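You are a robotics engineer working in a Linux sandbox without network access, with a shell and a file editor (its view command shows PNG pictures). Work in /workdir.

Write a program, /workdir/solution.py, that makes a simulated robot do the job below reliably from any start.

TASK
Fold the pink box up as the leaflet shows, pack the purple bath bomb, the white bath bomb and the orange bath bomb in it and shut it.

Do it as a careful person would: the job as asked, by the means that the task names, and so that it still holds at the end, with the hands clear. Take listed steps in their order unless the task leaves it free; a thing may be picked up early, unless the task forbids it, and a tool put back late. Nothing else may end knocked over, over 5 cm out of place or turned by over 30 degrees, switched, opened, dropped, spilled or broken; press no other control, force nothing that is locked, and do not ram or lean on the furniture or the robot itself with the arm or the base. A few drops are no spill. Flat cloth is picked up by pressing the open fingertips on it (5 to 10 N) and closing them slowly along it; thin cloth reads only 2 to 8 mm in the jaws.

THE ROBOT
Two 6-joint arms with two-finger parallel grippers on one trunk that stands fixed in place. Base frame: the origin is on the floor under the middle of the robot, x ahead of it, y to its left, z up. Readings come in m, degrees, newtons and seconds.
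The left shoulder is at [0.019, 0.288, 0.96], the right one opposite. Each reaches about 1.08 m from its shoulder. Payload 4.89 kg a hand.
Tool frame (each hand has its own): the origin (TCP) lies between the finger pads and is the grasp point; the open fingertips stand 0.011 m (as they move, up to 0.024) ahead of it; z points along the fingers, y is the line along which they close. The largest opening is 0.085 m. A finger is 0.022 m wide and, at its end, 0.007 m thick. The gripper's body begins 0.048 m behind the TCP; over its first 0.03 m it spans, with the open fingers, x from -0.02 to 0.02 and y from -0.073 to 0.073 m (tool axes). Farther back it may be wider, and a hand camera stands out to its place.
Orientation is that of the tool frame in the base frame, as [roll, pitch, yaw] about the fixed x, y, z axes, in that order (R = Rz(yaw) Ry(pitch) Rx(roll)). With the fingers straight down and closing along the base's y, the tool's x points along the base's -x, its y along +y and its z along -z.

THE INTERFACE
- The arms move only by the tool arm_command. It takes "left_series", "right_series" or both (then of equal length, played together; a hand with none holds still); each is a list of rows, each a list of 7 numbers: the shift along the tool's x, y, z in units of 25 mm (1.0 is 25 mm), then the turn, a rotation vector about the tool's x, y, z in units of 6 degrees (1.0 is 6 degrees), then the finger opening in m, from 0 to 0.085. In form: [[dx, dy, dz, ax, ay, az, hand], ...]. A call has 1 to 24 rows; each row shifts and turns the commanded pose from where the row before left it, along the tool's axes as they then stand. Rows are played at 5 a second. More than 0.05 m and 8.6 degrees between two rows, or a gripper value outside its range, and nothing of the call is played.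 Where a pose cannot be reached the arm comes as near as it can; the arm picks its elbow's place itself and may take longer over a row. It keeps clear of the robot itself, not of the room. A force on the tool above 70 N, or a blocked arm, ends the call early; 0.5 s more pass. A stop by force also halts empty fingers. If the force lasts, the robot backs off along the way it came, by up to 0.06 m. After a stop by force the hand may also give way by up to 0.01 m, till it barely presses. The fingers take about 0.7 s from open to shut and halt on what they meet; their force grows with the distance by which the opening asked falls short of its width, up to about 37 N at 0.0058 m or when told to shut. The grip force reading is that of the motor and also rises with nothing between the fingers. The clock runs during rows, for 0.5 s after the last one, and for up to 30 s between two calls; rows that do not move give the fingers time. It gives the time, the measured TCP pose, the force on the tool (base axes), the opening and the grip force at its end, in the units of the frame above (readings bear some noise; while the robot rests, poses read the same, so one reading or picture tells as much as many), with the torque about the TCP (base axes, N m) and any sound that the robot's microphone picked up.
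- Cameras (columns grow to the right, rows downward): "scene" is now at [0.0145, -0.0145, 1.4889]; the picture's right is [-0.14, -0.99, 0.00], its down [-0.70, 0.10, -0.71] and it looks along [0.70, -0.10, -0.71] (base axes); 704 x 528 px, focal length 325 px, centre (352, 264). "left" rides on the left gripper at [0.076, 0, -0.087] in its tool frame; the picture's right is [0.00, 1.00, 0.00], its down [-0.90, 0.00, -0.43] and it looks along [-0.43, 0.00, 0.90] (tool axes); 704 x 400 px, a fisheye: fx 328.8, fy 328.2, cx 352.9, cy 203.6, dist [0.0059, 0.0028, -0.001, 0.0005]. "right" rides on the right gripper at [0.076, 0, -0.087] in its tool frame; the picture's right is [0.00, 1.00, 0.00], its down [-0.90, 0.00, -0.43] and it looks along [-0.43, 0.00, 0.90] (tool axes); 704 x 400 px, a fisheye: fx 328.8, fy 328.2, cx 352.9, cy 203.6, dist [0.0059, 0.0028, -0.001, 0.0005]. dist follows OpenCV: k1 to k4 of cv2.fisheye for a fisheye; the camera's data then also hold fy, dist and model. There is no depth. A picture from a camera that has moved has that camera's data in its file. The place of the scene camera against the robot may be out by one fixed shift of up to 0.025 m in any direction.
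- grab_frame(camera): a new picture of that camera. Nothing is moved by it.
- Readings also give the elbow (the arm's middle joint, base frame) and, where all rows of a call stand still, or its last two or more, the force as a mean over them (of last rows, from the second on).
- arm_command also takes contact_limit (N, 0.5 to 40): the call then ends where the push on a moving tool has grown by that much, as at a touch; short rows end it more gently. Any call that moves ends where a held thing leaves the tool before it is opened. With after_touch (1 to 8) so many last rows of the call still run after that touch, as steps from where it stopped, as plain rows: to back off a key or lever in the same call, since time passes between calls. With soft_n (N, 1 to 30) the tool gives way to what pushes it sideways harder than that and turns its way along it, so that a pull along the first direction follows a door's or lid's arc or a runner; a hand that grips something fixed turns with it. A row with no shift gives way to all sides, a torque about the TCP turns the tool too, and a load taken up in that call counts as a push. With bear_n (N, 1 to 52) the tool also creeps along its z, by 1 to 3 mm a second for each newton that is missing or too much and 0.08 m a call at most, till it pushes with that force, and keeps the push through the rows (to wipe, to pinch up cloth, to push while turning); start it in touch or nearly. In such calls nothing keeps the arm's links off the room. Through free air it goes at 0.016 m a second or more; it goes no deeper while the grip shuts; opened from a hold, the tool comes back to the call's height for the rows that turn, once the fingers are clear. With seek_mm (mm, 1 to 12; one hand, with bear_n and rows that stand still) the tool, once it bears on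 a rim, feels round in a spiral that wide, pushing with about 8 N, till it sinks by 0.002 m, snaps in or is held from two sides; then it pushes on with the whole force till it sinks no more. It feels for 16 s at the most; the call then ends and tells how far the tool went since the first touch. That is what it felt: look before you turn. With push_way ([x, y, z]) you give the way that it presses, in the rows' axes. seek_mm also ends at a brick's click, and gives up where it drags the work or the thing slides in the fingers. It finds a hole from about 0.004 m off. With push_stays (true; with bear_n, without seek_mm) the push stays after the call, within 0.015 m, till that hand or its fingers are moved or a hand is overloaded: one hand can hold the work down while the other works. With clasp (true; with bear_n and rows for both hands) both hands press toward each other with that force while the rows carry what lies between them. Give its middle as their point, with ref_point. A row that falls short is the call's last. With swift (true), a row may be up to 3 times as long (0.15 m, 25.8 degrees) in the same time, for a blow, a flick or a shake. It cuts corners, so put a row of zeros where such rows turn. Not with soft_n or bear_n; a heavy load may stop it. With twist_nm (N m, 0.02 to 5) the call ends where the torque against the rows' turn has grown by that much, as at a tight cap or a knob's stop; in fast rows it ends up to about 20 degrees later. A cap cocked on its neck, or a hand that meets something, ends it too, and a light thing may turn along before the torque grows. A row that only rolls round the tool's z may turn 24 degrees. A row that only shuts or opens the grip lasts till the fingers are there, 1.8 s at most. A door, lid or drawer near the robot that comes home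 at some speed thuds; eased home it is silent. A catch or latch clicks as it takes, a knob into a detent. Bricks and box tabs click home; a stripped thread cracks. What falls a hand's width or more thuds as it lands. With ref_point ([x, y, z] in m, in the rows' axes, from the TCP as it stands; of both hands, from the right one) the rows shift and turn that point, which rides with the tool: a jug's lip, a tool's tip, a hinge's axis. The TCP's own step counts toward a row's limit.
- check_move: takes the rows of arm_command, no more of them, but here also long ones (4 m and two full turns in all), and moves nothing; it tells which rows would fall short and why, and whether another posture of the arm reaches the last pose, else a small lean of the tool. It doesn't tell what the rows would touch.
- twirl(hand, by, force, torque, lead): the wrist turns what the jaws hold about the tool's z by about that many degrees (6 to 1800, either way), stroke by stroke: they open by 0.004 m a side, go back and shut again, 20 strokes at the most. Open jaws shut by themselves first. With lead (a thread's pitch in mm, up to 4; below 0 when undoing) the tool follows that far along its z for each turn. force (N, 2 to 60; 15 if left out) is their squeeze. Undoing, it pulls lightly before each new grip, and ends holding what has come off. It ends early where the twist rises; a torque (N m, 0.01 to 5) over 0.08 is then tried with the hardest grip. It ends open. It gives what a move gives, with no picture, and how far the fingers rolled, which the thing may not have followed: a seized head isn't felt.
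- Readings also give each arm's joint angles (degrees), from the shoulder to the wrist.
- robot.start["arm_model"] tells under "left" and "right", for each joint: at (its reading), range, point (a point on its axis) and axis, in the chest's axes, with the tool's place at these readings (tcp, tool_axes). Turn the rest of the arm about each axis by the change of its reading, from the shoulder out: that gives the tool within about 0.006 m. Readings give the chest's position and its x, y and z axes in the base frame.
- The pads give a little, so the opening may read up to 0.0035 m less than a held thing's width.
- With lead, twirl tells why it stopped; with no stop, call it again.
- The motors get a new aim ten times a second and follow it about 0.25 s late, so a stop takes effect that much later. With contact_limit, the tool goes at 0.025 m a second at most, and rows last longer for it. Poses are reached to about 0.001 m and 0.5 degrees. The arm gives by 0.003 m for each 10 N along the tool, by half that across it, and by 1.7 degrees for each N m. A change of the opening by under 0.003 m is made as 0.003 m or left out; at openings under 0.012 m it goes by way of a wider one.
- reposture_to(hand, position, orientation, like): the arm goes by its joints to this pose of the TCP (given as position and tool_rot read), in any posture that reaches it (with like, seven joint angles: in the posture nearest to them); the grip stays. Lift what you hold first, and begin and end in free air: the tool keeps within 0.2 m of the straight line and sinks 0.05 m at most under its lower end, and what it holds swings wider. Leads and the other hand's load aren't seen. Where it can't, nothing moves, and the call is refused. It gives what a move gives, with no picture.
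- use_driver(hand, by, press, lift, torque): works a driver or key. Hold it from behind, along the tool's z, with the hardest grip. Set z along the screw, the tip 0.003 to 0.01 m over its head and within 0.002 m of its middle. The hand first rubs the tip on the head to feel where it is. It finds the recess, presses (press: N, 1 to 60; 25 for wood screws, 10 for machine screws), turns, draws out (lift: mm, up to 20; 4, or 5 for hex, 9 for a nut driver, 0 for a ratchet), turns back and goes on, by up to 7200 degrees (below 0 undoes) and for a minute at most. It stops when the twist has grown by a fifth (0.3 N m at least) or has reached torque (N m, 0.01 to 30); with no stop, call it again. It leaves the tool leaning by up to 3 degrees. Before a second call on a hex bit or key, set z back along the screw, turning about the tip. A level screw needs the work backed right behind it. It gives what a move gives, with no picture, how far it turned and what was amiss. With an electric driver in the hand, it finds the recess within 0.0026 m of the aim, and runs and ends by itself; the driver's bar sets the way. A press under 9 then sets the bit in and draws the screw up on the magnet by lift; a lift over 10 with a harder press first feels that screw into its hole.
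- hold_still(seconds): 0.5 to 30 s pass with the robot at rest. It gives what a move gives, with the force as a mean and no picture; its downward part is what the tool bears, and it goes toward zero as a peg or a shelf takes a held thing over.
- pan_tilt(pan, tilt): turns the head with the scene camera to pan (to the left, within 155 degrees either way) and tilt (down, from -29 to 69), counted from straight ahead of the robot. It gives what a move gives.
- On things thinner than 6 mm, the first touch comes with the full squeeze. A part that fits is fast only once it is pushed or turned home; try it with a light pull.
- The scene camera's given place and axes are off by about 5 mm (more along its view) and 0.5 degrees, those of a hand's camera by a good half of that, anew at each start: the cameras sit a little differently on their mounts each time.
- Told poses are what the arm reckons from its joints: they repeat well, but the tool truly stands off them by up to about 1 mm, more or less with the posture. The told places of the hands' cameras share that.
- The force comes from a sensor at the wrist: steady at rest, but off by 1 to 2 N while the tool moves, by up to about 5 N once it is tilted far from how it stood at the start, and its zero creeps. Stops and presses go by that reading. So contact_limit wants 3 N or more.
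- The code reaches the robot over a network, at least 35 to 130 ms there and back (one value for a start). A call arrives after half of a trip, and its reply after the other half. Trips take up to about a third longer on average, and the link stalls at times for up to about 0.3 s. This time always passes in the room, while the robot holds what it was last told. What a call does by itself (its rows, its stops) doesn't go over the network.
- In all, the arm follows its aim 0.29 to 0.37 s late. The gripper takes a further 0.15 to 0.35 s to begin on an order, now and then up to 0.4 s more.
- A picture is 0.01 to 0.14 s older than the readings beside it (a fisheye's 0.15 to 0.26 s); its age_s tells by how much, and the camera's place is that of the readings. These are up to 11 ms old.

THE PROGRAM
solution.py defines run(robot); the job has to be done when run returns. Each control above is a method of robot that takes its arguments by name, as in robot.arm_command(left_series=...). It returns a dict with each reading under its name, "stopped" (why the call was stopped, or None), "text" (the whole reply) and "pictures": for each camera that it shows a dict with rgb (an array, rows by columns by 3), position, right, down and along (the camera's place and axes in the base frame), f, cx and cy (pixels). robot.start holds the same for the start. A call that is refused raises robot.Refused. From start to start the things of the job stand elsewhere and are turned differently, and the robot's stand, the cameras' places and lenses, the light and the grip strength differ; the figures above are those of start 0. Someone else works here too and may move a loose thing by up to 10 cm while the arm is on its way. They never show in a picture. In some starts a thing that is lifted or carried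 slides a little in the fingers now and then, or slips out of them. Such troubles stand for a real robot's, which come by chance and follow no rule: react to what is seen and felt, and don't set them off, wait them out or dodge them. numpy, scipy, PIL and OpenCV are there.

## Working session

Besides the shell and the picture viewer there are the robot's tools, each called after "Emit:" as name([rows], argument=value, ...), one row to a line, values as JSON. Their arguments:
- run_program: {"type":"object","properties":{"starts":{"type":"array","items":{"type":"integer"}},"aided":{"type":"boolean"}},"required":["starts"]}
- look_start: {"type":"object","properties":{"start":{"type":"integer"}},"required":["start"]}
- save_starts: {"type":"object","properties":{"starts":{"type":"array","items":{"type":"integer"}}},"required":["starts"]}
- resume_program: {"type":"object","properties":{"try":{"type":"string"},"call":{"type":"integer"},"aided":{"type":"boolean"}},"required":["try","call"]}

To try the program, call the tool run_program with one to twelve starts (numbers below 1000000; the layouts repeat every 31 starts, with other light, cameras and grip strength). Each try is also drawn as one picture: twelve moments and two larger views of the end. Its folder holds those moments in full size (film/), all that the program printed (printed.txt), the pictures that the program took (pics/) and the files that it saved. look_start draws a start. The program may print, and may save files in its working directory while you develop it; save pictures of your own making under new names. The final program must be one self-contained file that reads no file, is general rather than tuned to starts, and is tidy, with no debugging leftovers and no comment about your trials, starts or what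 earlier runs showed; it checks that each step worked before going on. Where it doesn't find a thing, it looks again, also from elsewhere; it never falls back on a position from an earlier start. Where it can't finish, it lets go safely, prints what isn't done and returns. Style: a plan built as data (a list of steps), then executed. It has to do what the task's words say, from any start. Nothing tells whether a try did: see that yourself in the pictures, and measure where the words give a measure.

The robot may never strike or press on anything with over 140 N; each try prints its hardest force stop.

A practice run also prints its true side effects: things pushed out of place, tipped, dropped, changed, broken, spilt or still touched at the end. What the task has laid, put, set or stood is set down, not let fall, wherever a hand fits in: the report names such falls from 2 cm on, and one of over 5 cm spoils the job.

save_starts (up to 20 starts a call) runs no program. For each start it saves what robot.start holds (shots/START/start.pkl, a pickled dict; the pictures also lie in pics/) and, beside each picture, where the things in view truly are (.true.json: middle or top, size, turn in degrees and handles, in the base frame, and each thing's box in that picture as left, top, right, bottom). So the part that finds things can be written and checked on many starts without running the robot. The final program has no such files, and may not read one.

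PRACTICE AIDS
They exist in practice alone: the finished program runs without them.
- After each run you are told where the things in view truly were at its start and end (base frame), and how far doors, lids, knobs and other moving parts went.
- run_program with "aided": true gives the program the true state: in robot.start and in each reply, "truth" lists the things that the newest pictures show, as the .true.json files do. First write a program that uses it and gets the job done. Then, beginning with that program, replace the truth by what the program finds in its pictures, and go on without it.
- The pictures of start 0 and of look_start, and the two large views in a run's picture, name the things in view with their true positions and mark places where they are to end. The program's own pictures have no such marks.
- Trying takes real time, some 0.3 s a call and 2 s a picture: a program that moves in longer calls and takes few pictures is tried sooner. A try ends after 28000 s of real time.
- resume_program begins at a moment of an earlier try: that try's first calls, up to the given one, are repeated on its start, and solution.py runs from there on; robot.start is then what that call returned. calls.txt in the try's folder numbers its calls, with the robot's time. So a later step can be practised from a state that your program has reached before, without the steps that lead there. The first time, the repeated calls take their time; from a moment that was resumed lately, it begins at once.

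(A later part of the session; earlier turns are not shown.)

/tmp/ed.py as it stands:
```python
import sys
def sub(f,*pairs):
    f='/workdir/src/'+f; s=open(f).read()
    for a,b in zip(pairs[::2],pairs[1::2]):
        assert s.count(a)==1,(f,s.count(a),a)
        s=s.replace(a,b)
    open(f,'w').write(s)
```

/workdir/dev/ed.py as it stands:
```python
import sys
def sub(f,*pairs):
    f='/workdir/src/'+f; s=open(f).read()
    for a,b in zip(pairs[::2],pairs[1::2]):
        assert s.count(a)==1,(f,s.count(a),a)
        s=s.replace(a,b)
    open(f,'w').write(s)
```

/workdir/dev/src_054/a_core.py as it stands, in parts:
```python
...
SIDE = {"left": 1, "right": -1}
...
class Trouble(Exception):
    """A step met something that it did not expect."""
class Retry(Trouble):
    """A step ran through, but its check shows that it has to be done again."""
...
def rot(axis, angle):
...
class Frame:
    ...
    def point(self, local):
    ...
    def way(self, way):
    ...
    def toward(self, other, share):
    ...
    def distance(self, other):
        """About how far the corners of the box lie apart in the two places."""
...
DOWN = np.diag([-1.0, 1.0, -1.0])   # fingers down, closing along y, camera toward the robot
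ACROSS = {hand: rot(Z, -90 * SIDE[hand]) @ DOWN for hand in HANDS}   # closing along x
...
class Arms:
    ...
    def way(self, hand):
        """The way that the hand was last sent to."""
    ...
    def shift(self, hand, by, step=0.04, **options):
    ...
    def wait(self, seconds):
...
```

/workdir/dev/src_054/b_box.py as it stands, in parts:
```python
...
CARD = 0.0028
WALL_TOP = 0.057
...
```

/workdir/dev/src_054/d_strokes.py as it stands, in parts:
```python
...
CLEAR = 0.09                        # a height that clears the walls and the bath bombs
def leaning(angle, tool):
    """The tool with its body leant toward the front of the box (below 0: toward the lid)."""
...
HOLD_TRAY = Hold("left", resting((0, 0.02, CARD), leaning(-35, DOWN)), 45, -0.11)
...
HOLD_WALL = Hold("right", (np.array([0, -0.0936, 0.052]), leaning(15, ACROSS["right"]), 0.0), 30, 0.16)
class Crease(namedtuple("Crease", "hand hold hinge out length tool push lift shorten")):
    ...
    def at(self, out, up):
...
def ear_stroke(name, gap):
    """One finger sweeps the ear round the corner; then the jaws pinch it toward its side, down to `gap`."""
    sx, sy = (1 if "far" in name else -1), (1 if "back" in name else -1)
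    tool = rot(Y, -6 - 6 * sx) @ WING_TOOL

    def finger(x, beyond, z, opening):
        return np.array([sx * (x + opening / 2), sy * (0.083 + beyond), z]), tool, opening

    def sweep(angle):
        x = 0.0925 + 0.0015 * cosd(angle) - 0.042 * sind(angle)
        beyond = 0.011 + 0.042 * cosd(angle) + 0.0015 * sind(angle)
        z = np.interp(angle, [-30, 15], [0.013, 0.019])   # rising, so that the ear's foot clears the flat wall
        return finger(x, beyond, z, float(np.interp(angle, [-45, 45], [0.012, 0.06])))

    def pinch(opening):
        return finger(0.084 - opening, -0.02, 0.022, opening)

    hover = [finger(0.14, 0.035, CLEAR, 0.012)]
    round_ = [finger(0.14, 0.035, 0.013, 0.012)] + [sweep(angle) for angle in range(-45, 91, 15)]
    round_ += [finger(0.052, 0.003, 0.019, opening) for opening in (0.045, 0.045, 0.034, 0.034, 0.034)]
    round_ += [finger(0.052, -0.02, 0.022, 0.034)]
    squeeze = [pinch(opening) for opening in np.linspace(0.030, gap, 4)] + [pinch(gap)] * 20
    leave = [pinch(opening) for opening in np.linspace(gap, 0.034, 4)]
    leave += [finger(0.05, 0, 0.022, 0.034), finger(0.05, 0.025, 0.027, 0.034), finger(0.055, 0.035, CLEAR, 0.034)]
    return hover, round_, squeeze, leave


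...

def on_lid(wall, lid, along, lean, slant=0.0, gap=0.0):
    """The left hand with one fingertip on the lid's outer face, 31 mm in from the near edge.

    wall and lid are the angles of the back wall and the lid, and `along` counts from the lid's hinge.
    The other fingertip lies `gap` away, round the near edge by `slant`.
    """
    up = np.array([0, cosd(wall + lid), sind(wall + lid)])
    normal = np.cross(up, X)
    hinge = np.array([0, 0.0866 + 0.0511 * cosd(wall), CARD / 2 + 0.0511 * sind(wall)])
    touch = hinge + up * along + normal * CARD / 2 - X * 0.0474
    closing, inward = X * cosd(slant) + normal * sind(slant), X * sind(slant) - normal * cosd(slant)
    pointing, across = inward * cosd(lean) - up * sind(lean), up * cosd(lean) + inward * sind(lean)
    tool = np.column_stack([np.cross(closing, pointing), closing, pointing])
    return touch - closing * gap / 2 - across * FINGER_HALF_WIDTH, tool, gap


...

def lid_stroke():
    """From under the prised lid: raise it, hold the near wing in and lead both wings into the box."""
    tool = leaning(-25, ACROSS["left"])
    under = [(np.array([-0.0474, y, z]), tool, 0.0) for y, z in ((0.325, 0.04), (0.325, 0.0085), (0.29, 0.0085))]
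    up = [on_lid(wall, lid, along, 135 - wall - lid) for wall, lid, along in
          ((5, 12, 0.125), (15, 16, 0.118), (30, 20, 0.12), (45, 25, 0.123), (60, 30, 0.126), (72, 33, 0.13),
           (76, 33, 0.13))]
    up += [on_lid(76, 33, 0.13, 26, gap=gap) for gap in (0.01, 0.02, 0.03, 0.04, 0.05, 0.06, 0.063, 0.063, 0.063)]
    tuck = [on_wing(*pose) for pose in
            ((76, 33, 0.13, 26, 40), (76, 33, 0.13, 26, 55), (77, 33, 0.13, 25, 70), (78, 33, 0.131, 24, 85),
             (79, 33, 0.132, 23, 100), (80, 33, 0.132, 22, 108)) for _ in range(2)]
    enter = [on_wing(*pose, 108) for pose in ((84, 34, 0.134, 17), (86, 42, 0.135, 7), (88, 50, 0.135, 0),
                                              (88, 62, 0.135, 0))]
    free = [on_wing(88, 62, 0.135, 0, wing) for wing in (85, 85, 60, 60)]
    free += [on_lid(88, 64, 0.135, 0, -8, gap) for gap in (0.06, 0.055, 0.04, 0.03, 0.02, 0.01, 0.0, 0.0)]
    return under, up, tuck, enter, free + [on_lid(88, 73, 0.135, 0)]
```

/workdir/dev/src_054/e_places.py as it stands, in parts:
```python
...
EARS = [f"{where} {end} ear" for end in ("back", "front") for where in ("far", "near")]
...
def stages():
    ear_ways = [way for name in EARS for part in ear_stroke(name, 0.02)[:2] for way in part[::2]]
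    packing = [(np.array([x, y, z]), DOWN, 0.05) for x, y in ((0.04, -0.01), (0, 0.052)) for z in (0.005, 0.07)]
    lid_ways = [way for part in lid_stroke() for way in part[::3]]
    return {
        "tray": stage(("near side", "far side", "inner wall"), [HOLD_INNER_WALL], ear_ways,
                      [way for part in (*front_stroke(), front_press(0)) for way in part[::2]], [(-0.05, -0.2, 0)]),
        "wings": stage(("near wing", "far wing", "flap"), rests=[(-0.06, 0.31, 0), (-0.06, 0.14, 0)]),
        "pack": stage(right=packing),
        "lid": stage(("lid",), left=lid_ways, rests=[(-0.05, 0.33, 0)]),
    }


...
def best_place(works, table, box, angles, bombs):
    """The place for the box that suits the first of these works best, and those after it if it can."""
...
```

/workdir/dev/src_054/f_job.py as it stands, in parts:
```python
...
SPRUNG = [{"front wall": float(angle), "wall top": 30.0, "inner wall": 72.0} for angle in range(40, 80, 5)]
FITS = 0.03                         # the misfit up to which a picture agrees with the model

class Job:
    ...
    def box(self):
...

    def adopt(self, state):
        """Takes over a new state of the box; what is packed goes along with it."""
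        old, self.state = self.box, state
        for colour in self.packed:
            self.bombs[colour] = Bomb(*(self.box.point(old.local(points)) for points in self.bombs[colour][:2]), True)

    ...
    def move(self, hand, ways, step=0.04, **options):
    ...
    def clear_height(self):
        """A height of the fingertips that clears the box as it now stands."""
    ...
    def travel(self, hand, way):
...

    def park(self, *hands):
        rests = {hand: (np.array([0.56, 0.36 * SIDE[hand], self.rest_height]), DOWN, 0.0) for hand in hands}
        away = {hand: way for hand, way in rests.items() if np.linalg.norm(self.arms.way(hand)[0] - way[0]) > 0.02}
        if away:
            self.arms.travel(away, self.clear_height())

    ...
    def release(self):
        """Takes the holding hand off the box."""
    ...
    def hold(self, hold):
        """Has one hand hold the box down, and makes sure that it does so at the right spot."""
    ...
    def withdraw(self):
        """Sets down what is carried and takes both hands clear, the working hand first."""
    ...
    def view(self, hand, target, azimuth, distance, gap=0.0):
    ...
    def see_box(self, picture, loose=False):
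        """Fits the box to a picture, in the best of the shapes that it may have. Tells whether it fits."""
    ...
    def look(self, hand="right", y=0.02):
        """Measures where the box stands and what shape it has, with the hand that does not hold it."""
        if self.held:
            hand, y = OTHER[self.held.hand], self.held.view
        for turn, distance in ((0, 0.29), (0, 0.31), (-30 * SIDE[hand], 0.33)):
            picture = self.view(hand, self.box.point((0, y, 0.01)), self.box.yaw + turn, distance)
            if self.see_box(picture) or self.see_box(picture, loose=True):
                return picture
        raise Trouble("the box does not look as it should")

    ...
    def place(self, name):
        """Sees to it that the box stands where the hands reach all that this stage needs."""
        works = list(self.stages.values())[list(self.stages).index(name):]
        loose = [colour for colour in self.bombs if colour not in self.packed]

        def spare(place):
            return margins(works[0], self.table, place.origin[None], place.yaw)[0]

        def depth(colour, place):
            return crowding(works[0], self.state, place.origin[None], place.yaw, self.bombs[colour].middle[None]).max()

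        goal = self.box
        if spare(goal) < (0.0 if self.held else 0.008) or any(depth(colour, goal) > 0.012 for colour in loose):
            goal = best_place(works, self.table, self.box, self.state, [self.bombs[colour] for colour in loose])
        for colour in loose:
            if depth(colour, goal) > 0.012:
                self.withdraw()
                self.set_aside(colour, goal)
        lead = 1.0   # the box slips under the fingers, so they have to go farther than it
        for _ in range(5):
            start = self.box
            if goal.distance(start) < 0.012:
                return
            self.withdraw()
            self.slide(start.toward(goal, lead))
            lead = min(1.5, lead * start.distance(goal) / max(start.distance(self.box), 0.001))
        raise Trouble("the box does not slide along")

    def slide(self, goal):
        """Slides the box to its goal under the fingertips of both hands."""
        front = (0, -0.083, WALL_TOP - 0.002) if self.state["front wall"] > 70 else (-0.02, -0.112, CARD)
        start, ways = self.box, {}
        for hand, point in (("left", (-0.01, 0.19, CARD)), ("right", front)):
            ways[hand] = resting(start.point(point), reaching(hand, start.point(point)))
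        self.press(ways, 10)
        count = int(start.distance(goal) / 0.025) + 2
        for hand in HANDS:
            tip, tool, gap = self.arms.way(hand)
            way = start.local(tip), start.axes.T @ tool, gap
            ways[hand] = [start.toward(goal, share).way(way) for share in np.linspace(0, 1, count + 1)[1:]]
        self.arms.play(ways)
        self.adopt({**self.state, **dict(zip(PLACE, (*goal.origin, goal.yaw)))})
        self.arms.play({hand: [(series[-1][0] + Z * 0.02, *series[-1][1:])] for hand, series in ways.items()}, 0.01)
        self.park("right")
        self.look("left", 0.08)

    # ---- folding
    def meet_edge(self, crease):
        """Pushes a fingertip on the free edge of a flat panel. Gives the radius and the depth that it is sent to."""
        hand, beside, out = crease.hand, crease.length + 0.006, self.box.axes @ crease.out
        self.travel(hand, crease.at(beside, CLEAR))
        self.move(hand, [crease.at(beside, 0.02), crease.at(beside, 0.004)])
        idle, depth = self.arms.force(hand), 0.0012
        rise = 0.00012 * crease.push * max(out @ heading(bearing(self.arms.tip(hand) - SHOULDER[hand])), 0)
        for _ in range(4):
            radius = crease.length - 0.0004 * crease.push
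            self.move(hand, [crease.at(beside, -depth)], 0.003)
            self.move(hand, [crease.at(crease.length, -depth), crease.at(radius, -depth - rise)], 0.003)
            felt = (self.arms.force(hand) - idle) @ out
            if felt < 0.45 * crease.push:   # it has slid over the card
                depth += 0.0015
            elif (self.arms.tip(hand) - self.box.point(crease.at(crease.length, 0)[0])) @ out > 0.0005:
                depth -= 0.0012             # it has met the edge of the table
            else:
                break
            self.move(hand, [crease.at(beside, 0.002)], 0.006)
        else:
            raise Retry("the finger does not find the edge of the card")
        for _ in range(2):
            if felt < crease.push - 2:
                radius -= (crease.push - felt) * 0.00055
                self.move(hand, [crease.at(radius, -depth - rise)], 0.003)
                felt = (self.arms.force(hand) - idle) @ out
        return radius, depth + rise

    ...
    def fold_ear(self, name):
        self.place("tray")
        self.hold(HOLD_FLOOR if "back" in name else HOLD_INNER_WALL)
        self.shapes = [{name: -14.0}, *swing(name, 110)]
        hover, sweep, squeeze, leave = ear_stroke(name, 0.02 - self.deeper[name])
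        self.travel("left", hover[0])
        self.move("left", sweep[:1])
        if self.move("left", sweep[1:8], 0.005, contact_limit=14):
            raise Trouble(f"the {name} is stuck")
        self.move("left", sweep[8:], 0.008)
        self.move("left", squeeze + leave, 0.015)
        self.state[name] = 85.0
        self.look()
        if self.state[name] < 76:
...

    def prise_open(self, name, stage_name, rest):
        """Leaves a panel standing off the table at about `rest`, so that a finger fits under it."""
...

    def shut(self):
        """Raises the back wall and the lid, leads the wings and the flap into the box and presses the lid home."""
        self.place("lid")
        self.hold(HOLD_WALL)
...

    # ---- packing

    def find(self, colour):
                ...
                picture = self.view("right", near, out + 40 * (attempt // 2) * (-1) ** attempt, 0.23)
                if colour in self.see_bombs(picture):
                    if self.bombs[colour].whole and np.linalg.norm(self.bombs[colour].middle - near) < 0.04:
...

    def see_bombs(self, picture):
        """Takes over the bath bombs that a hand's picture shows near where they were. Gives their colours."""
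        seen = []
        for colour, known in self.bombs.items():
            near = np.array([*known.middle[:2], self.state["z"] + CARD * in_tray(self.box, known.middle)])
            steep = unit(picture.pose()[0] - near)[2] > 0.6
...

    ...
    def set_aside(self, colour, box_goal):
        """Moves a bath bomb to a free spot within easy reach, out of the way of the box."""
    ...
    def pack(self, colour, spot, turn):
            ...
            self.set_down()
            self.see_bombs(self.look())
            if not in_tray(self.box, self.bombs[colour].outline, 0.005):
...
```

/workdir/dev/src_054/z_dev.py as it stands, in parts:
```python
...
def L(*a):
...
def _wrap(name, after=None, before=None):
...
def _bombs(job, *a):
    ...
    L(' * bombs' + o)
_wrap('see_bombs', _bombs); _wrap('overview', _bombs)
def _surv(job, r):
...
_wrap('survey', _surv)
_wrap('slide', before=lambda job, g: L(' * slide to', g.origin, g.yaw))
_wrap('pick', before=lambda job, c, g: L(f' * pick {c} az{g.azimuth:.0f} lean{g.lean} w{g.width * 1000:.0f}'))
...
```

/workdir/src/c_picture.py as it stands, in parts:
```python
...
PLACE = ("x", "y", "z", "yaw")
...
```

```bash
cd /workdir; ./lg 054_start4 213 245 | cut -c1-210; grep -h "lock_front<action r" runs/054_start*/log.txt | cut -c1-170 | head -14
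```

```text
#### /workdir/runs/054_start4
== 15 prise up the lid (call 213, real 860s)
  214 532s travel<press r[-0.1 -92.6 74.6] F[-0.1 -0.1 -0.2] g0
  215 534s press<hold r[-0.0 -94.1 56.4] F[-0.0 0.2 -0.2] g0
  216 535s press<hold r[0.2 -92.9 51.7] F[-7.2 -3.2 24.1] g0 FW:90
  217 536s press<hold r[0.4 -93.3 51.6] F[-2.3 -0.8 29.7] g0
  218 539s view<look l[10.1 159.9 181.6] F[-0.2 -1.4 0.1] g0
 * see left ok mis0.000 @(0.721,0.061,0.7399,-4.8) err[-0.3 -0.1 -0.1]-0.03 ns:90 fs:90 nw:46 fw:90/91 flap:101 nbe:90/88 nfe:89 fbe:88 ffe:89 FW:92/90 wt:82 iw:97 cpu0.6
  220 544s travel<travel l[-0.2 318.6 90.9] F[-0.5 -1.6 -0.1] g0
  221 545s meet_edge<prise l[0.5 319.0 4.2] F[-0.3 -1.2 -0.1] g0
  222 546s meet_edge<prise l[0.1 319.2 -0.0] F[-0.6 -1.3 2.3] g0
  223 548s meet_edge<prise l[0.1 312.8 -0.1] F[-0.9 7.2 3.5] g0
  224 550s prise<prise_open l[0.3 275.0 103.4] F[-1.5 7.5 6.6] g0 flap:101 lid:39
  225 551s prise<prise_open l[0.2 297.8 86.4] F[-0.0 -1.0 0.7] g0 flap:99 lid:8
  226 555s view<look l[10.9 160.4 181.6] F[-0.2 -0.5 0.2] g0
 * see left ok mis0.000 @(0.722,0.061,0.7399,-4.8) err[-0.1 -0.1 -0.1]0.15 ns:90 fs:89 nw:46 fw:90 flap:101 nbe:90/88 nfe:89 fbe:88/87 ffe:89 FW:92/90 wt:82 iw:97 lid:8 cpu0.7
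== 16 shut the lid (call 227, real 910s)
  228 560s travel<travel l[-48.4 324.3 40.1] F[-0.2 -1.8 -0.4] g0
  229 560s shut<action l[-47.2 290.6 7.8] F[0.2 -1.4 -0.1] g0 lid:15
  230 567s shut<action l[-58.1 66.0 166.7] F[0.6 -1.2 -1.1] g20 lid:36
  231 572s shut<action l[-63.7 36.1 159.1] F[-6.1 1.7 -1.2] g40 nw:100 lid:30
  232 575s shut<action l[-59.7 -25.8 101.7] F[-3.7 2.8 -0.2] g40 nbe:90 lid:58
  233 580s shut<action l[-48.1 -28.2 94.9] F[0.6 -0.1 0.9] g0 ns:89 nw:87 lid:70
  234 581s release<shut r[-2.5 -93.0 66.0] F[-0.8 -0.5 -0.8] g0 FW:90 iw:98
  235 584s shut<action r[-3.1 -212.6 95.8] F[-0.1 -0.5 -0.5] g0 BW:90
  236 587s shut<action l[-47.6 -36.6 48.3] F[-2.1 1.3 9.2] g0 lid:92
  237 597s wait<shut l[-47.3 -36.7 48.1] F[-1.9 0.4 7.8] g0 r[-3.3 -212.5 95.8] F[-0.1 -0.4 -0.6] g0 flap:100
  238 600s shut<action l[-48.2 -36.1 64.6] F[0.0 -1.3 0.0] g0 flap:99
  239 603s travel<park r[-127.1 -433.2 342.6] F[0.6 -0.7 0.1] g0
  240 606s view<look l[10.4 30.6 181.1] F[-0.8 -1.1 0.4] g0 fbe:90
 * see left ok mis0.000 @(0.722,0.058,0.7399,-5.0) err[-0.2 -2.7 -0.1]-0.07 ns:91/90 fs:90 nw:86/88 fw:90/91 flap:95/99 nbe:90 nfe:89 fbe:88/90 ffe:89 FW:92 wt:82 iw:97 BW:89 lid:93 cpu0.9
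  242 610s travel<park l[-187.0 286.3 344.2] F[-0.6 -1.4 0.5] g0 box[0.3 2.6]-0.0
== end real 1008s {'nbe': 89.9, 'BW': 90.4}
  144 382s lock_front<action r[-0.1 -187.6 6.2] F[-0.7 -2.5 1.0] g0 wt:3 iw:30
  145 388s lock_front<action r[0.0 -60.8 71.3] F[0.6 -1.5 3.1] g0 FW:90 wt:14 iw:54
  146 392s lock_front<action r[29.9 -52.9 50.8] F[-2.4 1.0 0.5] g70 ffe:89 FW:88 wt:10 iw:128
  147 395s lock_front<action r[31.4 -68.9 44.7] F[-1.8 19.3 -5.8] g71 fs:90 FW:91 wt:25 iw:135
  148 399s lock_front<action r[30.7 -77.2 34.9] F[-1.9 15.8 31.2] g74 box[-0.1 -2.5]0.2 ns:90 FW:90 wt:82 iw:97 heard: click, click
  151 404s lock_front<action r[31.3 -47.2 58.5] F[-1.2 -1.5 -1.5] g70 
  156 381s lock_front<action r[-0.1 -187.6 6.4] F[0.7 -3.1 0.3] g0 FW:2 wt:3 iw:28
  157 386s lock_front<action r[-0.1 -60.7 71.3] F[2.2 -3.0 2.8] g0 ffe:90 FW:90 wt:14 iw:52
  158 391s lock_front<action r[29.8 -52.8 51.5] F[-0.4 2.3 3.3] g71 FW:88 wt:10 iw:126
  159 394s lock_front<action r[30.3 -67.3 45.0] F[1.0 18.3 -0.7] g71 fs:89 FW:90 wt:26 iw:133
  160 398s lock_front<action r[30.4 -75.8 33.5] F[-6.6 16.1 29.2] g74 ns:90 FW:90 wt:82 iw:99 heard: click, click
  163 403s lock_front<action r[31.3 -46.4 58.7] F[0.2 -0.2 0.6] g70 
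  117 297s lock_front<action r[-0.7 -188.1 6.1] F[-0.5 -2.0 -0.3] g0 FW:2 wt:3 iw:30
  118 303s lock_front<action r[0.2 -60.2 71.4] F[0.7 -2.5 2.7] g0 FW:90 wt:14 iw:54
```

```bash
cd /workdir; python3 - <<'E'
exec(open('/workdir/dev/ed.py').read())
sub('d_strokes.py',
'''for opening in (0.045, 0.045, 0.034, 0.034, 0.034)]
    round_ += [finger(0.052, -0.02, 0.022, 0.034)]
''','''for opening in (0.05, 0.05, 0.04, 0.04, 0.04)]
    round_ += [finger(0.052, -0.012, 0.022, 0.04), finger(0.052, -0.02, 0.022, 0.034)]
''',
'''def lid_stroke():
    """From under the prised lid: raise it, hold the near wing in and lead both wings into the box."""
''','''def lid_stroke(raised=0.0):
    """From under the lid, which slopes by `raised`: lift it, hold the near wing in and lead both wings into the box."""
''',
'''           (76, 33, 0.13))]
''','''           (76, 33, 0.13))]
    if raised > 50:
        up = up[1 + (raised > 70):]
        under = [up[0]] * 2
''',
'''def on_lid(''','''def wall_grip(z, gap):
    """The right hand's jaws astride the locked front wall."""
    return np.array([0, -0.083, z]), rot(Y, -25) @ DOWN, gap


def on_lid(''')
sub('f_job.py',
'''FITS = 0.03 ''','''UNSHUT = [{"back wall": float(wall), "lid": float(lid)} for wall, lids in
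          ((90, range(57, 96, 3)), *((wall, range(10, 50, 8)) for wall in range(0, 80, 8))) for lid in lids]
FITS = 0.03 ''',
'''    def park(self, *hands):''','''    def lower(self, hand, way):
        """Lowers a hand to this way, feeling over the last stretch for anything under it."""
        self.travel(hand, (way[0] + Z * 0.027, *way[1:]))
        if self.move(hand, [way], contact_limit=8):
            raise Trouble("something is under the fingers")

    def park(self, *hands):''',
'''        for turn, distance in ((0, 0.29), (0, 0.31), (-30 * SIDE[hand], 0.33)):
            picture = self.view(hand, self.box.point((0, y, 0.01)), self.box.yaw + turn, distance)
            if self.see_box(picture) or self.see_box(picture, loose=True):
                return picture
''','''        distance = max(0.29, self.clear_height() - self.state["z"] + 0.115)
        for turn, farther in ((0, 0.0), (0, 0.02), (-30 * SIDE[hand], 0.04)):
            picture = self.view(hand, self.box.point((0, y, 0.01)), self.box.yaw + turn, distance + farther)
            if self.see_box(picture) or self.see_box(picture, loose=True):
                self.see_bombs(picture, self.loose())
                return picture
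''',
'''    def adopt(self, state):''','''    def loose(self):
        return [colour for colour in self.bombs if colour not in self.packed]

    def adopt(self, state):''',
'''        loose = [colour for colour in self.bombs if colour not in self.packed]

''','''
''',
'''        goal = self.box
        if spare(goal) < (0.0 if self.held else 0.008) or any(depth(colour, goal) > 0.012 for colour in loose):
            goal = best_place(works, self.table, self.box, self.state, [self.bombs[colour] for colour in loose])
        for colour in loose:
            if depth(colour, goal) > 0.012:
                self.withdraw()
                self.set_aside(colour, goal)
        lead = 1.0   # the box slips under the fingers, so they have to go farther than it
        for _ in range(5):
            start = self.box
            if goal.distance(start) < 0.012:
                return
            self.withdraw()
            self.slide(start.toward(goal, lead))
            lead = min(1.5, lead * start.distance(goal) / max(start.distance(self.box), 0.001))
        raise Trouble("the box does not slide along")

    def slide(self, goal):
        """Slides the box to its goal under the fingertips of both hands."""
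        front = (0, -0.083, WALL_TOP - 0.002) if self.state["front wall"] > 70 else (-0.02, -0.112, CARD)
        start, ways = self.box, {}
''','''        def suits(least):
            return spare(self.box) > least and all(depth(colour, self.box) < 0.012 for colour in self.loose())

        if suits(0.0 if self.held else 0.008):
            return
        goal = best_place(works, self.table, self.box, self.state, [self.bombs[colour] for colour in self.loose()])
        for colour in self.loose():
            if depth(colour, goal) > 0.012:
                self.withdraw()
                self.set_aside(colour, goal)
        lead = 1.0   # the blank slips under the fingers, so they have to go farther than it
        for _ in range(6):
            start = self.box
            if goal.distance(start) < 0.012 or suits(0.015):
                return
            self.withdraw()
            if self.state["front wall"] > 84:
                self.drag(goal)
            else:
                self.slide(start.toward(goal, lead))
                lead = min(1.5, lead * start.distance(goal) / max(start.distance(self.box), 0.001))
            self.park("right")
            self.look("left", 0.08)
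        raise Trouble("the box does not slide along")

    def drag(self, goal):
        """Takes the box by its locked front wall and draws it along the table to its goal."""
        start, grip = self.box, wall_grip(0.04, 0.007)
        self.lower("right", wall_grip(0.04, 0.035))
        self.move("right", [grip] * 6)
        count = int(start.distance(goal) / 0.015) + 2
        self.arms.move("right", [start.toward(goal, share).way(grip) for share in np.linspace(0, 1, count + 1)[1:]])
        self.adopt({**self.state, **dict(zip(PLACE, (*goal.origin, goal.yaw)))})
        self.move("right", [wall_grip(0.04, 0.035)] * 5 + [wall_grip(CLEAR, 0.035)], 0.015)

    def slide(self, goal):
        """Slides the blank to its goal under the fingertips of both hands."""
        front = (-0.02, -0.112, CARD) if self.state["front wall"] < 10 else (0.02, 0, CARD)
        start, ways = self.box, {}
''',
'''for hand, series in ways.items()}, 0.01)
        self.park("right")
        self.look("left", 0.08)
''','''for hand, series in ways.items()}, 0.01)
''',
'''        self.travel(hand, crease.at(beside, CLEAR))
        self.move(hand, [crease.at(beside, 0.02), crease.at(beside, 0.004)])
''','''        self.lower(hand, crease.at(beside, 0.004))
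''',
'''        hover, sweep, squeeze, leave = ear_stroke(name, 0.02 - self.deeper[name])
        self.travel("left", hover[0])
        self.move("left", sweep[:1])
''','''        sweep, squeeze, leave = ear_stroke(name, 0.02 - self.deeper[name])
        self.lower("left", sweep[0])
''',
'''        self.place("tray")
        self.hold(HOLD_TRAY)
        if self.state["front wall"] < 84:
''','''        self.place("tray")
        self.hold(HOLD_TRAY)
        if self.state["front wall"] < 20 and self.state["inner wall"] < 13:
            self.prise_open("inner wall", "tray", 22.0)
        if self.state["front wall"] < 84:
''')
s=open('/workdir/src/f_job.py').read()
a=s.index('    def shut(self):'); b=s.index('    # ---- packing')
s=s[:a]+'''    def tuck_lid(self):
        """Raises the back wall and the lid and leads the wings into the box."""
        self.place("lid")
        self.hold(HOLD_WALL)
        if self.state["back wall"] + self.state["lid"] < 5.5:
            self.prise_open("lid", "lid", 9.0)
        under, up, tuck, enter, free = lid_stroke(self.state["back wall"] + self.state["lid"])
        self.shapes = UNSHUT
        self.travel("left", under[0])
        self.move("left", under[1:])
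        self.move("left", up + tuck, 0.015)
        self.move("left", enter, 0.008)
        self.move("left", free, 0.01)
        self.state.update({"back wall": 90.0, "lid": 75.0, "near wing": 70.0})
        self.release()
        self.arms.shift("right", self.box.axes @ (0, -0.12, 0.03), 0.02)

    def shut(self):
        """Tucks the lid in, unless its wings are in the box already, and presses it home."""
        if self.state["back wall"] < 80:
            self.tuck_lid()
        else:
            self.travel("left", on_lid(90, self.state["lid"] - 8, 0.135, 0))
        self.move("left", [on_lid(90, lid, 0.135, 0) for lid in (82, 88, 92, 94)], 0.005)
        self.arms.wait(10)
        self.move("left", [on_lid(90, 85, 0.135, 0)], 0.005)
        self.state["lid"], self.shapes = 90.0, UNSHUT
        self.park("right")
        self.look("left", -0.05)
        if self.state["lid"] < 86:
            raise Retry("the lid does not stay shut")

'''+s[b:]
open('/workdir/src/f_job.py','w').write(s)
sub('f_job.py',
'if colour in self.see_bombs(picture):','if colour in self.see_bombs(picture, {colour, *self.loose()}):',
'''    def see_bombs(self, picture):
        """Takes over the bath bombs that a hand's picture shows near where they were. Gives their colours."""
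        seen = []
        for colour, known in self.bombs.items():
''','''    def see_bombs(self, picture, colours):
        """Takes over those of these bath bombs that a hand's picture shows near where they were, and names them."""
        seen = []
        for colour in colours:
            known = self.bombs[colour]
''',
'self.see_bombs(self.look())','self.see_bombs(self.look(), self.packed)')
sub('d_strokes.py','''    hover = [finger(0.14, 0.035, CLEAR, 0.012)]
''','','return hover, round_, squeeze, leave','return round_, squeeze, leave')
sub('e_places.py','''    ear_ways = [way for name in EARS for part in ear_stroke(name, 0.02)[:2] for way in part[::2]]
''','''    ear_ways = [way for name in EARS for way in ear_stroke(name, 0.02)[0][::2]]
    ear_ways += [(tip + Z * 0.077, tool, gap) for tip, tool, gap in (ear_stroke(name, 0.02)[0][0] for name in EARS)]
''')
sub('z_dev.py',"_wrap('slide', before=lambda job, g: L(' * slide to', g.origin, g.yaw))","_wrap('slide', before=lambda job, g: L(' * slide to', g.origin, round(g.yaw, 1)))\n_wrap('drag', before=lambda job, g: L(' * drag to', g.origin, round(g.yaw, 1)))",
"_wrap('see_bombs', _bombs); ","_wrap('see_bombs', lambda job, r, *a: r and _bombs(job)); ")
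E
sed -i "s/'slide to' in l/'slide to' in l or 'drag to' in l/" sm; grep -n "WALL_TOP" src/*.py | wc -l; grep -n "== 9\|== 16" runs/054_start8/log.txt runs/054_start4/log.txt; ./build resume=054_start8:124 stop=10
```

```text
2
runs/054_start8/log.txt:128:== 9 crease the near wing (call 124, real 525s)
runs/054_start8/log.txt:202:== 9 crease the near wing (call 187, real 704s)
runs/054_start8/log.txt:318:== 16 shut the lid (call 287, real 1082s)
runs/054_start4/log.txt:130:== 9 crease the near wing (call 126, real 542s)
runs/054_start4/log.txt:247:== 16 shut the lid (call 227, real 910s)
1851 lines 254417 bytes
```

```bash
cd /workdir; python3 - <<'E'
s=open('/workdir/src/f_job.py').read()
a=s.index('    def tuck_lid(self):'); b=s.index('''        self.move("left", [on_lid(90, lid, 0.135, 0) for lid in (82''')
s=s[:a]+'''    def tuck_lid(self):
        """Raises the back wall and the lid and leads the wings into the box."""
        if self.state["back wall"] + self.state["lid"] < 5.5:
            self.prise_open("lid", "lid", 9.0)
        under, up, tuck, enter, free = lid_stroke(self.state["back wall"] + self.state["lid"])
        self.travel("left", under[0])
        self.state.update({"back wall": 45.0, "lid": 30.0})   # where they spring to if the stroke is cut short
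        self.shapes = UNSHUT
        self.move("left", under[1:])
        self.move("left", up + tuck, 0.015)
        self.move("left", enter, 0.008)
        self.move("left", free, 0.01)
        self.state.update({"back wall": 90.0, "lid": 75.0, "near wing": 70.0})

    def shut(self):
        """Tucks the lid in, unless its wings are in the box already, and presses it home."""
        if self.state["back wall"] < 80:
            self.place("lid")
            self.hold(HOLD_WALL)
        if self.state["back wall"] < 80:
            self.tuck_lid()
        else:
            self.travel("left", on_lid(90, self.state["lid"] - 8, 0.135, 0))
        if self.held:
            self.release()
            self.arms.shift("right", self.box.axes @ (0, -0.12, 0.03), 0.02)
'''+s[b:]
open('/workdir/src/f_job.py','w').write(s)
E
./build resume=054_start8:124 stop=10
```

```text
1854 lines 254608 bytes
```

Emit:
resume_program(try="054_start8", call=124, aided=true)

```text
start 8: the program ran to its end; ended at 417 s after 39 calls; force stops 0; side effects: kueh box lid is still touched; picture: runs/055_start8/film.png
truly, at the start (base frame, m): pink box middle [0.728, 0.19, 0.741], turned -44.0 degrees; purple bath bomb middle [0.543, 0.004, 0.75], turned -113.0 degrees; pink box inside top [0.73, 0.191, 0.743], turned -44.0 degrees; white bath bomb middle [0.524, -0.122, 0.751], turned 129.0 degrees; orange bath bomb middle [0.658, -0.095, 0.75], turned 0.0 degrees; pink box left back ear middle [0.729, 0.344, 0.741], turned to 0.0 degrees (shut 90.0, open 0.0); pink box left side middle [0.651, 0.264, 0.741], turned to -0.0 degrees (shut 90.0, open 0.0); pink box left lid wing middle [0.814, 0.417, 0.741], turned to 0.0 degrees (shut 90.0, open 0.0); pink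 box right front ear middle [0.727, 0.034, 0.741], turned to -0.0 degrees (shut 90.0, open 0.0); pink box left front ear middle [0.573, 0.183, 0.741], turned to -0.0 degrees (shut 90.0, open 0.0); pink box back wall middle [0.807, 0.27, 0.741], turned to -0.0 degrees (shut 90.0, open 0.0); pink box inner wall middle [0.61, 0.068, 0.741], turned to -0.0 degrees (shut 90.0, open 0.0); pink box wall top middle [0.63, 0.088, 0.741], turned to -0.0 degrees (shut 90.0, open 0.0); pink box lid middle [0.881, 0.347, 0.741], turned to 0.0 degrees (shut 90.0, open 0.0); pink box front wall middle [0.65, 0.109, 0.741], turned to -0.0 degrees (shut 90.0, open 0.0); pink box right side middle [0.805, 0.115, 0.741], turned to -0.0 degrees (shut 90.0, open 0.0)
truly, at the end (base frame, m): pink box middle [0.722, 0.003, 0.742], turned -16.0 degrees; purple bath bomb middle [0.458, 0.015, 0.75], turned -112.0 degrees; pink box inside top [0.723, 0.004, 0.743], turned -16.0 degrees; white bath bomb middle [0.524, -0.122, 0.751], turned 129.0 degrees; orange bath bomb middle [0.665, -0.187, 0.75], turned -7.0 degrees; pink box lid middle [0.784, 0.213, 0.741], turned to 0.2 degrees (shut 90.0, open 0.0); pink box back wall middle [0.754, 0.111, 0.741], turned to -0.2 degrees (shut 90.0, open 0.0); pink box left lid wing middle [0.698, 0.242, 0.756], turned to 46.9 degrees (shut 90.0, open 0.0); pink box left back ear middle [0.695, 0.098, 0.767], turned to 88.2 degrees (shut 90.0, open 0.0); pink box right back ear middle [0.797, 0.07, 0.767], turned to 86.5 degrees (shut 90.0, open 0.0); pink box right lid wing middle [0.877, 0.19, 0.742], turned to 0.3 degrees (shut 90.0, open 0.0); pink box lid flap middle [0.812, 0.312, 0.742], turned to 0.5 degrees (shut 90.0, open 0.0); pink box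 left side middle [0.644, 0.026, 0.767], turned to 89.9 degrees (shut 90.0, open 0.0); pink box right side middle [0.801, -0.02, 0.767], turned to 89.9 degrees (shut 90.0, open 0.0); pink box inner wall middle [0.7, -0.074, 0.769], turned to 100.2 degrees (shut 90.0, open 0.0); pink box wall top middle [0.699, -0.077, 0.793], turned to 78.8 degrees (shut 90.0, open 0.0)
truly, parts that move: pink box left back ear turns from 90 (shut) to 0 (open) degrees: 0 at the start, -37.5 to 153 on the way, 88.2 at the end; pink box left side turns from 90 (shut) to 0 (open) degrees: -0 at the start, -0 to 149 on the way, 89.9 at the end; pink box left lid wing turns from 90 (shut) to 0 (open) degrees: 0 at the start, 0 to 95.3 on the way, 46.9 at the end; pink box right front ear turns from 90 (shut) to 0 (open) degrees: -0 at the start, -27.9 to 160.9 on the way, 89.6 at the end; pink box left front ear turns from 90 (shut) to 0 (open) degrees: -0 at the start, -37.6 to 155.1 on the way, 89.6 at the end; pink box back wall turns from 90 (shut) to 0 (open) degrees: -0 at the start, -1.9 to 0.4 on the way, -0.2 at the end; pink box inner wall turns from 90 (shut) to 0 (open) degrees: -0 at the start, -0 to 133.7 on the way, 100.2 at the end; pink box wall top turns from 90 (shut) to 0 (open) degrees: -0 at the start, -0.4 to 82.5 on the way, 78.8 at the end
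```

```bash
cd /workdir; ./lg 055 | cut -c1-200
```

```text
#### /workdir/runs/055_start8
== 9 crease the near wing (call 124, real 455s)
  125 329s travel<park r[249.0 -519.6 317.7] F[0.2 0.1 -0.3] g0 ns:90 fs:90 nbe:88 nfe:90 fbe:87 ffe:90 FW:90 wt:82 iw:97
  126 332s travel<park l[-233.1 12.9 313.7] F[0.5 -0.2 -0.4] g0
  127 336s view<find r[155.6 -233.9 113.7] F[0.2 -0.1 0.1] g0
 * bombs p[-80 -297]parte[7 11] w[67 -368]e[3 -3] o[145 -259]e[-1 -1]
 * pick orange az0 lean0 w43
  129 338s travel<pick r[144.9 -259.7 35.7] F[0.2 0.3 0.2] g54
  130 340s pick<set_aside r[145.7 -259.5 5.7] F[0.1 -0.3 0.3] g54
  131 342s pick<set_aside r[145.7 -259.5 4.1] F[-0.1 -0.3 0.3] g43
 * carry to [210.5 -322.0 0.0] az35
  132 344s carry<set_aside r[210.5 -321.6 42.7] F[0.0 0.3 -0.2] g43
  133 347s set_down<set_aside l[-232.9 13.0 313.7] F[0.1 -0.4 -0.5] g0 r[210.4 -321.8 4.1] F[0.1 -0.1 0.8] g43  TOUCH2r
  134 349s set_down<set_aside r[210.4 -321.7 5.5] F[0.1 -0.1 0.3] g52
  135 350s set_down<set_aside r[210.6 -321.8 35.7] F[-0.4 -0.3 -0.1] g52
  136 353s travel<park r[249.4 -519.9 315.5] F[-0.2 -0.2 0.4] g0
 * drag to [0.7234 0.0031 0.7395] -14.8
  137 357s travel<travel r[1.0 -83.0 66.7] F[-0.3 0.5 -0.3] g35
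  138 358s lower<drag r[0.1 -83.1 39.6] F[-0.1 1.1 -0.1] g35
  139 360s drag<place r[-0.1 -83.0 39.6] F[-0.2 0.9 -0.6] g10 box[-2.0 0.7]-0.2 iw:99
  140 365s drag<place r[165.8 -214.9 39.7] F[-0.4 1.0 0.2] g10 box[125.7 -141.6]27.2 wt:80 iw:100
  141 367s drag<place r[-0.5 -83.4 89.4] F[0.3 0.6 -0.8] g35 box[-2.1 -0.0]-0.3 wt:79
  142 370s travel<park r[-65.7 -392.6 315.5] F[-0.1 -0.1 0.2] g0 box[-2.3 0.1]-0.2
  143 373s view<look l[10.6 79.7 181.7] F[-0.1 0.1 0.3] g0 box[-2.1 -0.0]-0.3
 * see left ok mis0.000 @(0.721,0.005,0.7395,-14.8) err[-0.4 0.9 -0.5]0.20 ns:89 fs:89/90 nbe:88 nfe:89 fbe:85/86 ffe:89 FW:90 wt:82/79 iw:97/100 cpu0.4
 * bombs p[-253 -45]parte[7 11] w[-155 -175]e[3 -3] o[-6 -198]e[0 2]
  145 377s travel<park l[-245.0 302.5 315.7] F[1.0 -0.4 -0.5] g0
  146 381s travel<press r[-0.8 188.6 71.6] F[-0.2 -1.2 0.0] g0
  147 384s press<hold r[0.0 189.8 11.6] F[-0.5 -1.1 0.1] g0
  148 386s press<hold r[0.3 190.0 3.7] F[-7.0 -7.9 27.3] g0
  149 387s press<hold r[0.4 190.0 3.7] F[-4.3 -4.6 36.2] g0
  150 391s view<look l[10.2 220.8 180.5] F[0.2 -0.5 -0.4] g0
 * see left ok mis0.000 @(0.722,0.005,0.7395,-14.9) err[-0.3 1.5 -0.5]-0.01 ns:89 fs:89/90 nbe:88 nfe:89 fbe:85/86 ffe:89 FW:90 wt:82/79 iw:97/100 cpu0.4
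  152 395s travel<travel l[-132.2 225.3 33.7] F[0.5 -1.0 0.2] g0
  153 397s lower<meet_edge l[-132.6 224.5 6.8] F[0.1 -0.6 0.0] g0
  154 398s meet_edge<prise l[-131.9 224.5 2.9] F[0.7 -0.4 3.2] g0
  155 400s meet_edge<prise l[-124.3 224.4 2.8] F[-10.6 0.8 5.6] g0
  156 401s meet_edge<prise l[-124.0 224.5 2.8] F[-13.7 -1.4 6.1] g0
  157 404s prise<fold l[-99.5 225.2 37.7] F[-18.7 0.4 18.9] g0 box[1.3 -1.9]-0.8 nw:57
  158 406s prise<fold l[-109.0 224.3 45.9] F[0.0 -0.8 -0.5] g0 box[1.3 -1.9]-0.8 nw:25
  159 407s fold<action l[-133.8 223.9 36.0] F[-0.4 -0.6 -0.3] g0 box[-2.2 -1.5]-0.8
  160 410s fold<action l[-83.2 224.5 37.8] F[-3.6 -0.4 4.0] g0 box[-2.2 -1.8]-1.3 nw:95
  161 413s fold<action l[-139.4 224.2 92.6] F[0.3 -0.5 0.0] g0 box[-2.4 -1.7]-1.3 nw:47
  162 417s view<look l[10.6 219.3 181.5] F[-0.1 -0.2 -0.3] g0 box[-2.4 -1.7]-1.3
 * see left ok mis0.000 @(0.723,0.004,0.7395,-16.0) err[0.3 1.4 -0.5]0.23 ns:88/90 fs:89/90 nw:44/47 nbe:88 nfe:89 fbe:85/86 ffe:89 FW:90 wt:82/79 iw:97/100 cpu0.7
== 10 fold up the far wing (call 163, real 609s)
== end real 609s {'ns': 89.9, 'fs': 89.9, 'nw': 46.9, 'fw': 0.3, 'flap': 0.5, 'nbe': 88.2, 'fbe': 86.5, 'wt': 78.8, 'iw': 100.2, 'BW': -0.2, 'lid': 0.2}
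```

```bash
cd /workdir; python3 - <<'E'
exec(open('/workdir/dev/ed.py').read())
sub('d_strokes.py','''    """The right hand's jaws astride the locked front wall."""
    return np.array([0, -0.083, z]), rot(Y, -25) @ DOWN, gap
''','''    """The right hand's jaws astride the near side."""
    return np.array([-0.0815, -0.03, z]), leaning(20, ACROSS["right"]), gap
''')
sub('f_job.py','by its locked front wall and','by its near side and','wall_grip(0.04, 0.007)','wall_grip(0.036, 0.0)','self.lower("right", wall_grip(0.04, 0.035))','self.lower("right", wall_grip(0.036, 0.028))',
'[wall_grip(0.04, 0.035)] * 5 + [wall_grip(CLEAR, 0.035)]','[wall_grip(0.036, 0.028)] * 5 + [wall_grip(CLEAR, 0.028)]')
E
./build resume=054_start8:124 stop=10
cat > dev/x_sprung.py <<'E'
_ls = lid_stroke; _n = [0]
def lid_stroke(raised=0.0):
    return _ls(raised)
_tl = Job.tuck_lid
def _tuck(self):
    _n[0] += 1
    if _n[0] > 1: return _tl(self)
    under, up, tuck, enter, free = lid_stroke(9)
    self.travel("left", under[0]); self.state.update({"back wall": 45.0, "lid": 30.0}); self.shapes = UNSHUT
    self.move("left", under[1:]); self.move("left", up + tuck, 0.015); self.move("left", enter[:2], 0.008)
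    raise Trouble('provoked')
Job.tuck_lid = _tuck
E
```

```text
1854 lines 254608 bytes
```

Emit:
resume_program(try="054_start8", call=124, aided=true)

```text
start 8: the program ran to its end; ended at 416 s after 38 calls; force stops 0; side effects: kueh box lid is still touched; picture: runs/056_start8/film.png
truly, at the start (base frame, m): pink box middle [0.728, 0.19, 0.741], turned -44.0 degrees; purple bath bomb middle [0.543, 0.004, 0.75], turned -113.0 degrees; pink box inside top [0.73, 0.191, 0.743], turned -44.0 degrees; white bath bomb middle [0.524, -0.122, 0.751], turned 129.0 degrees; orange bath bomb middle [0.658, -0.095, 0.75], turned 0.0 degrees; pink box left back ear middle [0.729, 0.344, 0.741], turned to 0.0 degrees (shut 90.0, open 0.0); pink box left side middle [0.651, 0.264, 0.741], turned to -0.0 degrees (shut 90.0, open 0.0); pink box left lid wing middle [0.814, 0.417, 0.741], turned to 0.0 degrees (shut 90.0, open 0.0); pink box right front ear middle [0.727, 0.034, 0.741], turned to -0.0 degrees (shut 90.0, open 0.0); pink box left front ear middle [0.573, 0.183, 0.741], turned to -0.0 degrees (shut 90.0, open 0.0); pink box back wall middle [0.807, 0.27, 0.741], turned to -0.0 degrees (shut 90.0, open 0.0); pink box inner wall middle [0.61, 0.068, 0.741], turned to -0.0 degrees (shut 90.0, open 0.0); pink box wall top middle [0.63, 0.088, 0.741], turned to -0.0 degrees (shut 90.0, open 0.0); pink box lid middle [0.881, 0.347, 0.741], turned to 0.0 degrees (shut 90.0, open 0.0); pink box front wall middle [0.65, 0.109, 0.741], turned to -0.0 degrees (shut 90.0, open 0.0); pink box right side middle [0.805, 0.115, 0.741], turned to -0.0 degrees (shut 90.0, open 0.0)
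truly, at the end (base frame, m): pink box middle [0.724, 0.002, 0.742], turned -16.0 degrees; purple bath bomb middle [0.458, 0.015, 0.75], turned -112.0 degrees; pink box inside top [0.724, 0.003, 0.743], turned -16.0 degrees; white bath bomb middle [0.524, -0.122, 0.751], turned 129.0 degrees; orange bath bomb middle [0.664, -0.187, 0.75], turned -7.0 degrees; pink box lid middle [0.784, 0.213, 0.741], turned to 0.2 degrees (shut 90.0, open 0.0); pink box back wall middle [0.755, 0.11, 0.741], turned to -0.2 degrees (shut 90.0, open 0.0); pink box left lid wing middle [0.698, 0.241, 0.756], turned to 46.7 degrees (shut 90.0, open 0.0); pink box left back ear middle [0.696, 0.097, 0.767], turned to 88.2 degrees (shut 90.0, open 0.0); pink box right back ear middle [0.798, 0.069, 0.767], turned to 86.5 degrees (shut 90.0, open 0.0); pink box right lid wing middle [0.878, 0.189, 0.742], turned to 0.3 degrees (shut 90.0, open 0.0); pink box lid flap middle [0.812, 0.311, 0.742], turned to 0.5 degrees (shut 90.0, open 0.0); pink box left side middle [0.646, 0.024, 0.767], turned to 89.9 degrees (shut 90.0, open 0.0); pink box right side middle [0.802, -0.021, 0.767], turned to 89.9 degrees (shut 90.0, open 0.0); pink box inner wall middle [0.702, -0.075, 0.768], turned to 97.5 degrees (shut 90.0, open 0.0); pink box wall top middle [0.701, -0.079, 0.793], turned to 81.6 degrees (shut 90.0, open 0.0)
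truly, parts that move: pink box left back ear turns from 90 (shut) to 0 (open) degrees: 0 at the start, 0 to 88.3 on the way, 88.2 at the end; pink box left side turns from 90 (shut) to 0 (open) degrees: -0 at the start, -0 to 89.9 on the way, 89.9 at the end; pink box left lid wing turns from 90 (shut) to 0 (open) degrees: 0 at the start, 0 to 94.7 on the way, 46.7 at the end; pink box right front ear turns from 90 (shut) to 0 (open) degrees: -0 at the start, -0 to -0 on the way, -0 at the end; pink box left front ear turns from 90 (shut) to 0 (open) degrees: -0 at the start, -0 to 89.6 on the way, 89.6 at the end; pink box back wall turns from 90 (shut) to 0 (open) degrees: -0 at the start, -0.2 to 0.3 on the way, -0.2 at the end; pink box inner wall turns from 90 (shut) to 0 (open) degrees: -0 at the start, -0 to 97.5 on the way, 97.5 at the end; pink box wall top turns from 90 (shut) to 0 (open) degrees: -0 at the start, -0 to 81.7 on the way, 81.6 at the end
```

```bash
cd /workdir; ./lg 056 136 145 | cut -c1-200; ./build resume=054_start4:227 extra=dev/x_sprung.py
```

```text
#### /workdir/runs/056_start8
  136 353s travel<park r[249.9 -519.5 315.6] F[-0.1 -0.1 0.2] g0
 * drag to [0.7234 0.0031 0.7395] -14.8
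  137 357s travel<travel r[-81.0 -30.9 61.6] F[0.1 -0.4 0.0] g28
  138 358s lower<drag r[-81.2 -30.0 35.9] F[0.2 -0.5 0.1] g28
  139 361s drag<place r[-81.2 -29.9 35.5] F[0.1 -0.4 0.2] g3
  140 365s drag<place r[69.4 -204.7 35.9] F[-0.0 -0.7 -0.2] g3 box[128.6 -141.5]27.3
  141 368s drag<place r[-81.0 -30.2 89.8] F[-0.3 -0.7 -0.1] g28
  142 371s travel<park r[-65.4 -393.3 314.8] F[0.0 -0.1 0.4] g0
  143 374s view<look l[10.8 80.3 181.0] F[-0.3 -0.1 0.2] g0
 * see left ok mis0.000 @(0.724,0.003,0.7395,-14.6) err[-0.3 1.0 -0.5]0.22 ns:89 fs:89 nbe:87 nfe:89 fbe:85/86 ffe:89 FW:90 wt:82 iw:97 cpu0.4
 * bombs p[-255 -44]parte[8 9] w[-159 -173]e[3 -3] o[-9 -196]e[1 3]
  145 378s travel<park l[-246.9 304.7 316.9] F[0.7 -0.2 -0.5] g0
1866 lines 260746 bytes
```

Emit:
resume_program(try="054_start4", call=227, aided=true)

```text
start 4: the program ran to its end; ended at 631 s after 31 calls; force stops 0; side effects: none; picture: runs/057_start4/film.png
truly, at the start (base frame, m): pink box middle [0.736, 0.061, 0.741], turned -8.0 degrees; purple bath bomb middle [0.901, -0.149, 0.75], turned -99.0 degrees; pink box inside top [0.736, 0.063, 0.743], turned -8.0 degrees; white bath bomb middle [0.783, -0.317, 0.751], turned -136.0 degrees; orange bath bomb middle [0.822, -0.231, 0.75], turned 84.0 degrees; pink box left back ear middle [0.645, 0.187, 0.741], turned to 0.0 degrees (shut 90.0, open 0.0); pink box left side middle [0.63, 0.076, 0.741], turned to -0.0 degrees (shut 90.0, open 0.0); pink box back wall middle [0.751, 0.172, 0.741], turned to -0.0 degrees (shut 90.0, open 0.0); pink box left lid wing middle [0.67, 0.295, 0.741], turned to 0.0 degrees (shut 90.0, open 0.0); pink box left front ear middle [0.614, -0.036, 0.741], turned to -0.0 degrees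 (shut 90.0, open 0.0); pink box lid middle [0.766, 0.278, 0.741], turned to 0.0 degrees (shut 90.0, open 0.0); pink box front wall middle [0.72, -0.05, 0.741], turned to -0.0 degrees (shut 90.0, open 0.0); pink box inner wall middle [0.713, -0.107, 0.741], turned to -0.0 degrees (shut 90.0, open 0.0); pink box wall top middle [0.717, -0.079, 0.741], turned to -0.0 degrees (shut 90.0, open 0.0); pink box right back ear middle [0.857, 0.157, 0.741], turned to 0.0 degrees (shut 90.0, open 0.0); pink box right side middle [0.842, 0.047, 0.741], turned to -0.0 degrees (shut 90.0, open 0.0)
truly, at the end (base frame, m): pink box middle [0.727, 0.064, 0.741], turned -8.0 degrees; purple bath bomb middle [0.774, 0.037, 0.753], turned -128.0 degrees; pink box inside top [0.727, 0.066, 0.743], turned -8.0 degrees; white bath bomb middle [0.738, 0.117, 0.754], turned -56.0 degrees; orange bath bomb middle [0.683, 0.055, 0.753], turned -5.0 degrees; pink box lid flap middle [0.757, 0.286, 0.9], turned to 98.7 degrees (shut 90.0, open 0.0); pink box left lid wing middle [0.663, 0.25, 0.842], turned to 56.8 degrees (shut 90.0, open 0.0); pink box lid middle [0.752, 0.248, 0.829], turned to 14.5 degrees (shut 90.0, open 0.0); pink box right lid wing middle [0.826, 0.226, 0.845], turned to 91.1 degrees (shut 90.0, open 0.0); pink box left back ear middle [0.686, 0.154, 0.767], turned to 88.8 degrees (shut 90.0, open 0.0); pink box back wall middle [0.741, 0.172, 0.755], turned to 32.5 degrees (shut 90.0, open 0.0)
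truly, parts that move: pink box left back ear turns from 90 (shut) to 0 (open) degrees: 0 at the start, -35 to 153.9 on the way, 88.8 at the end; pink box left side turns from 90 (shut) to 0 (open) degrees: -0 at the start, -0 to 148.4 on the way, 89.7 at the end; pink box back wall turns from 90 (shut) to 0 (open) degrees: -0 at the start, -0.2 to 32.5 on the way, 32.5 at the end; pink box left lid wing turns from 90 (shut) to 0 (open) degrees: 0 at the start, 0 to 103.9 on the way, 56.8 at the end; pink box left front ear turns from 90 (shut) to 0 (open) degrees: -0 at the start, -35.1 to 157.1 on the way, 89.6 at the end; pink box lid turns from 90 (shut) to 0 (open) degrees: 0 at the start, -0.4 to 39.3 on the way, 14.5 at the end; pink box front wall turns from 90 (shut) to 0 (open) degrees: -0 at the start, -3 to 90.5 on the way, 89.5 at the end; pink box inner wall turns from 90 (shut) to 0 (open) degrees: -0 at the start, -0 to 134.4 on the way, 97.5 at the end
Stopped: the fingers found nothing to press on. Not done: shut the lid.
```

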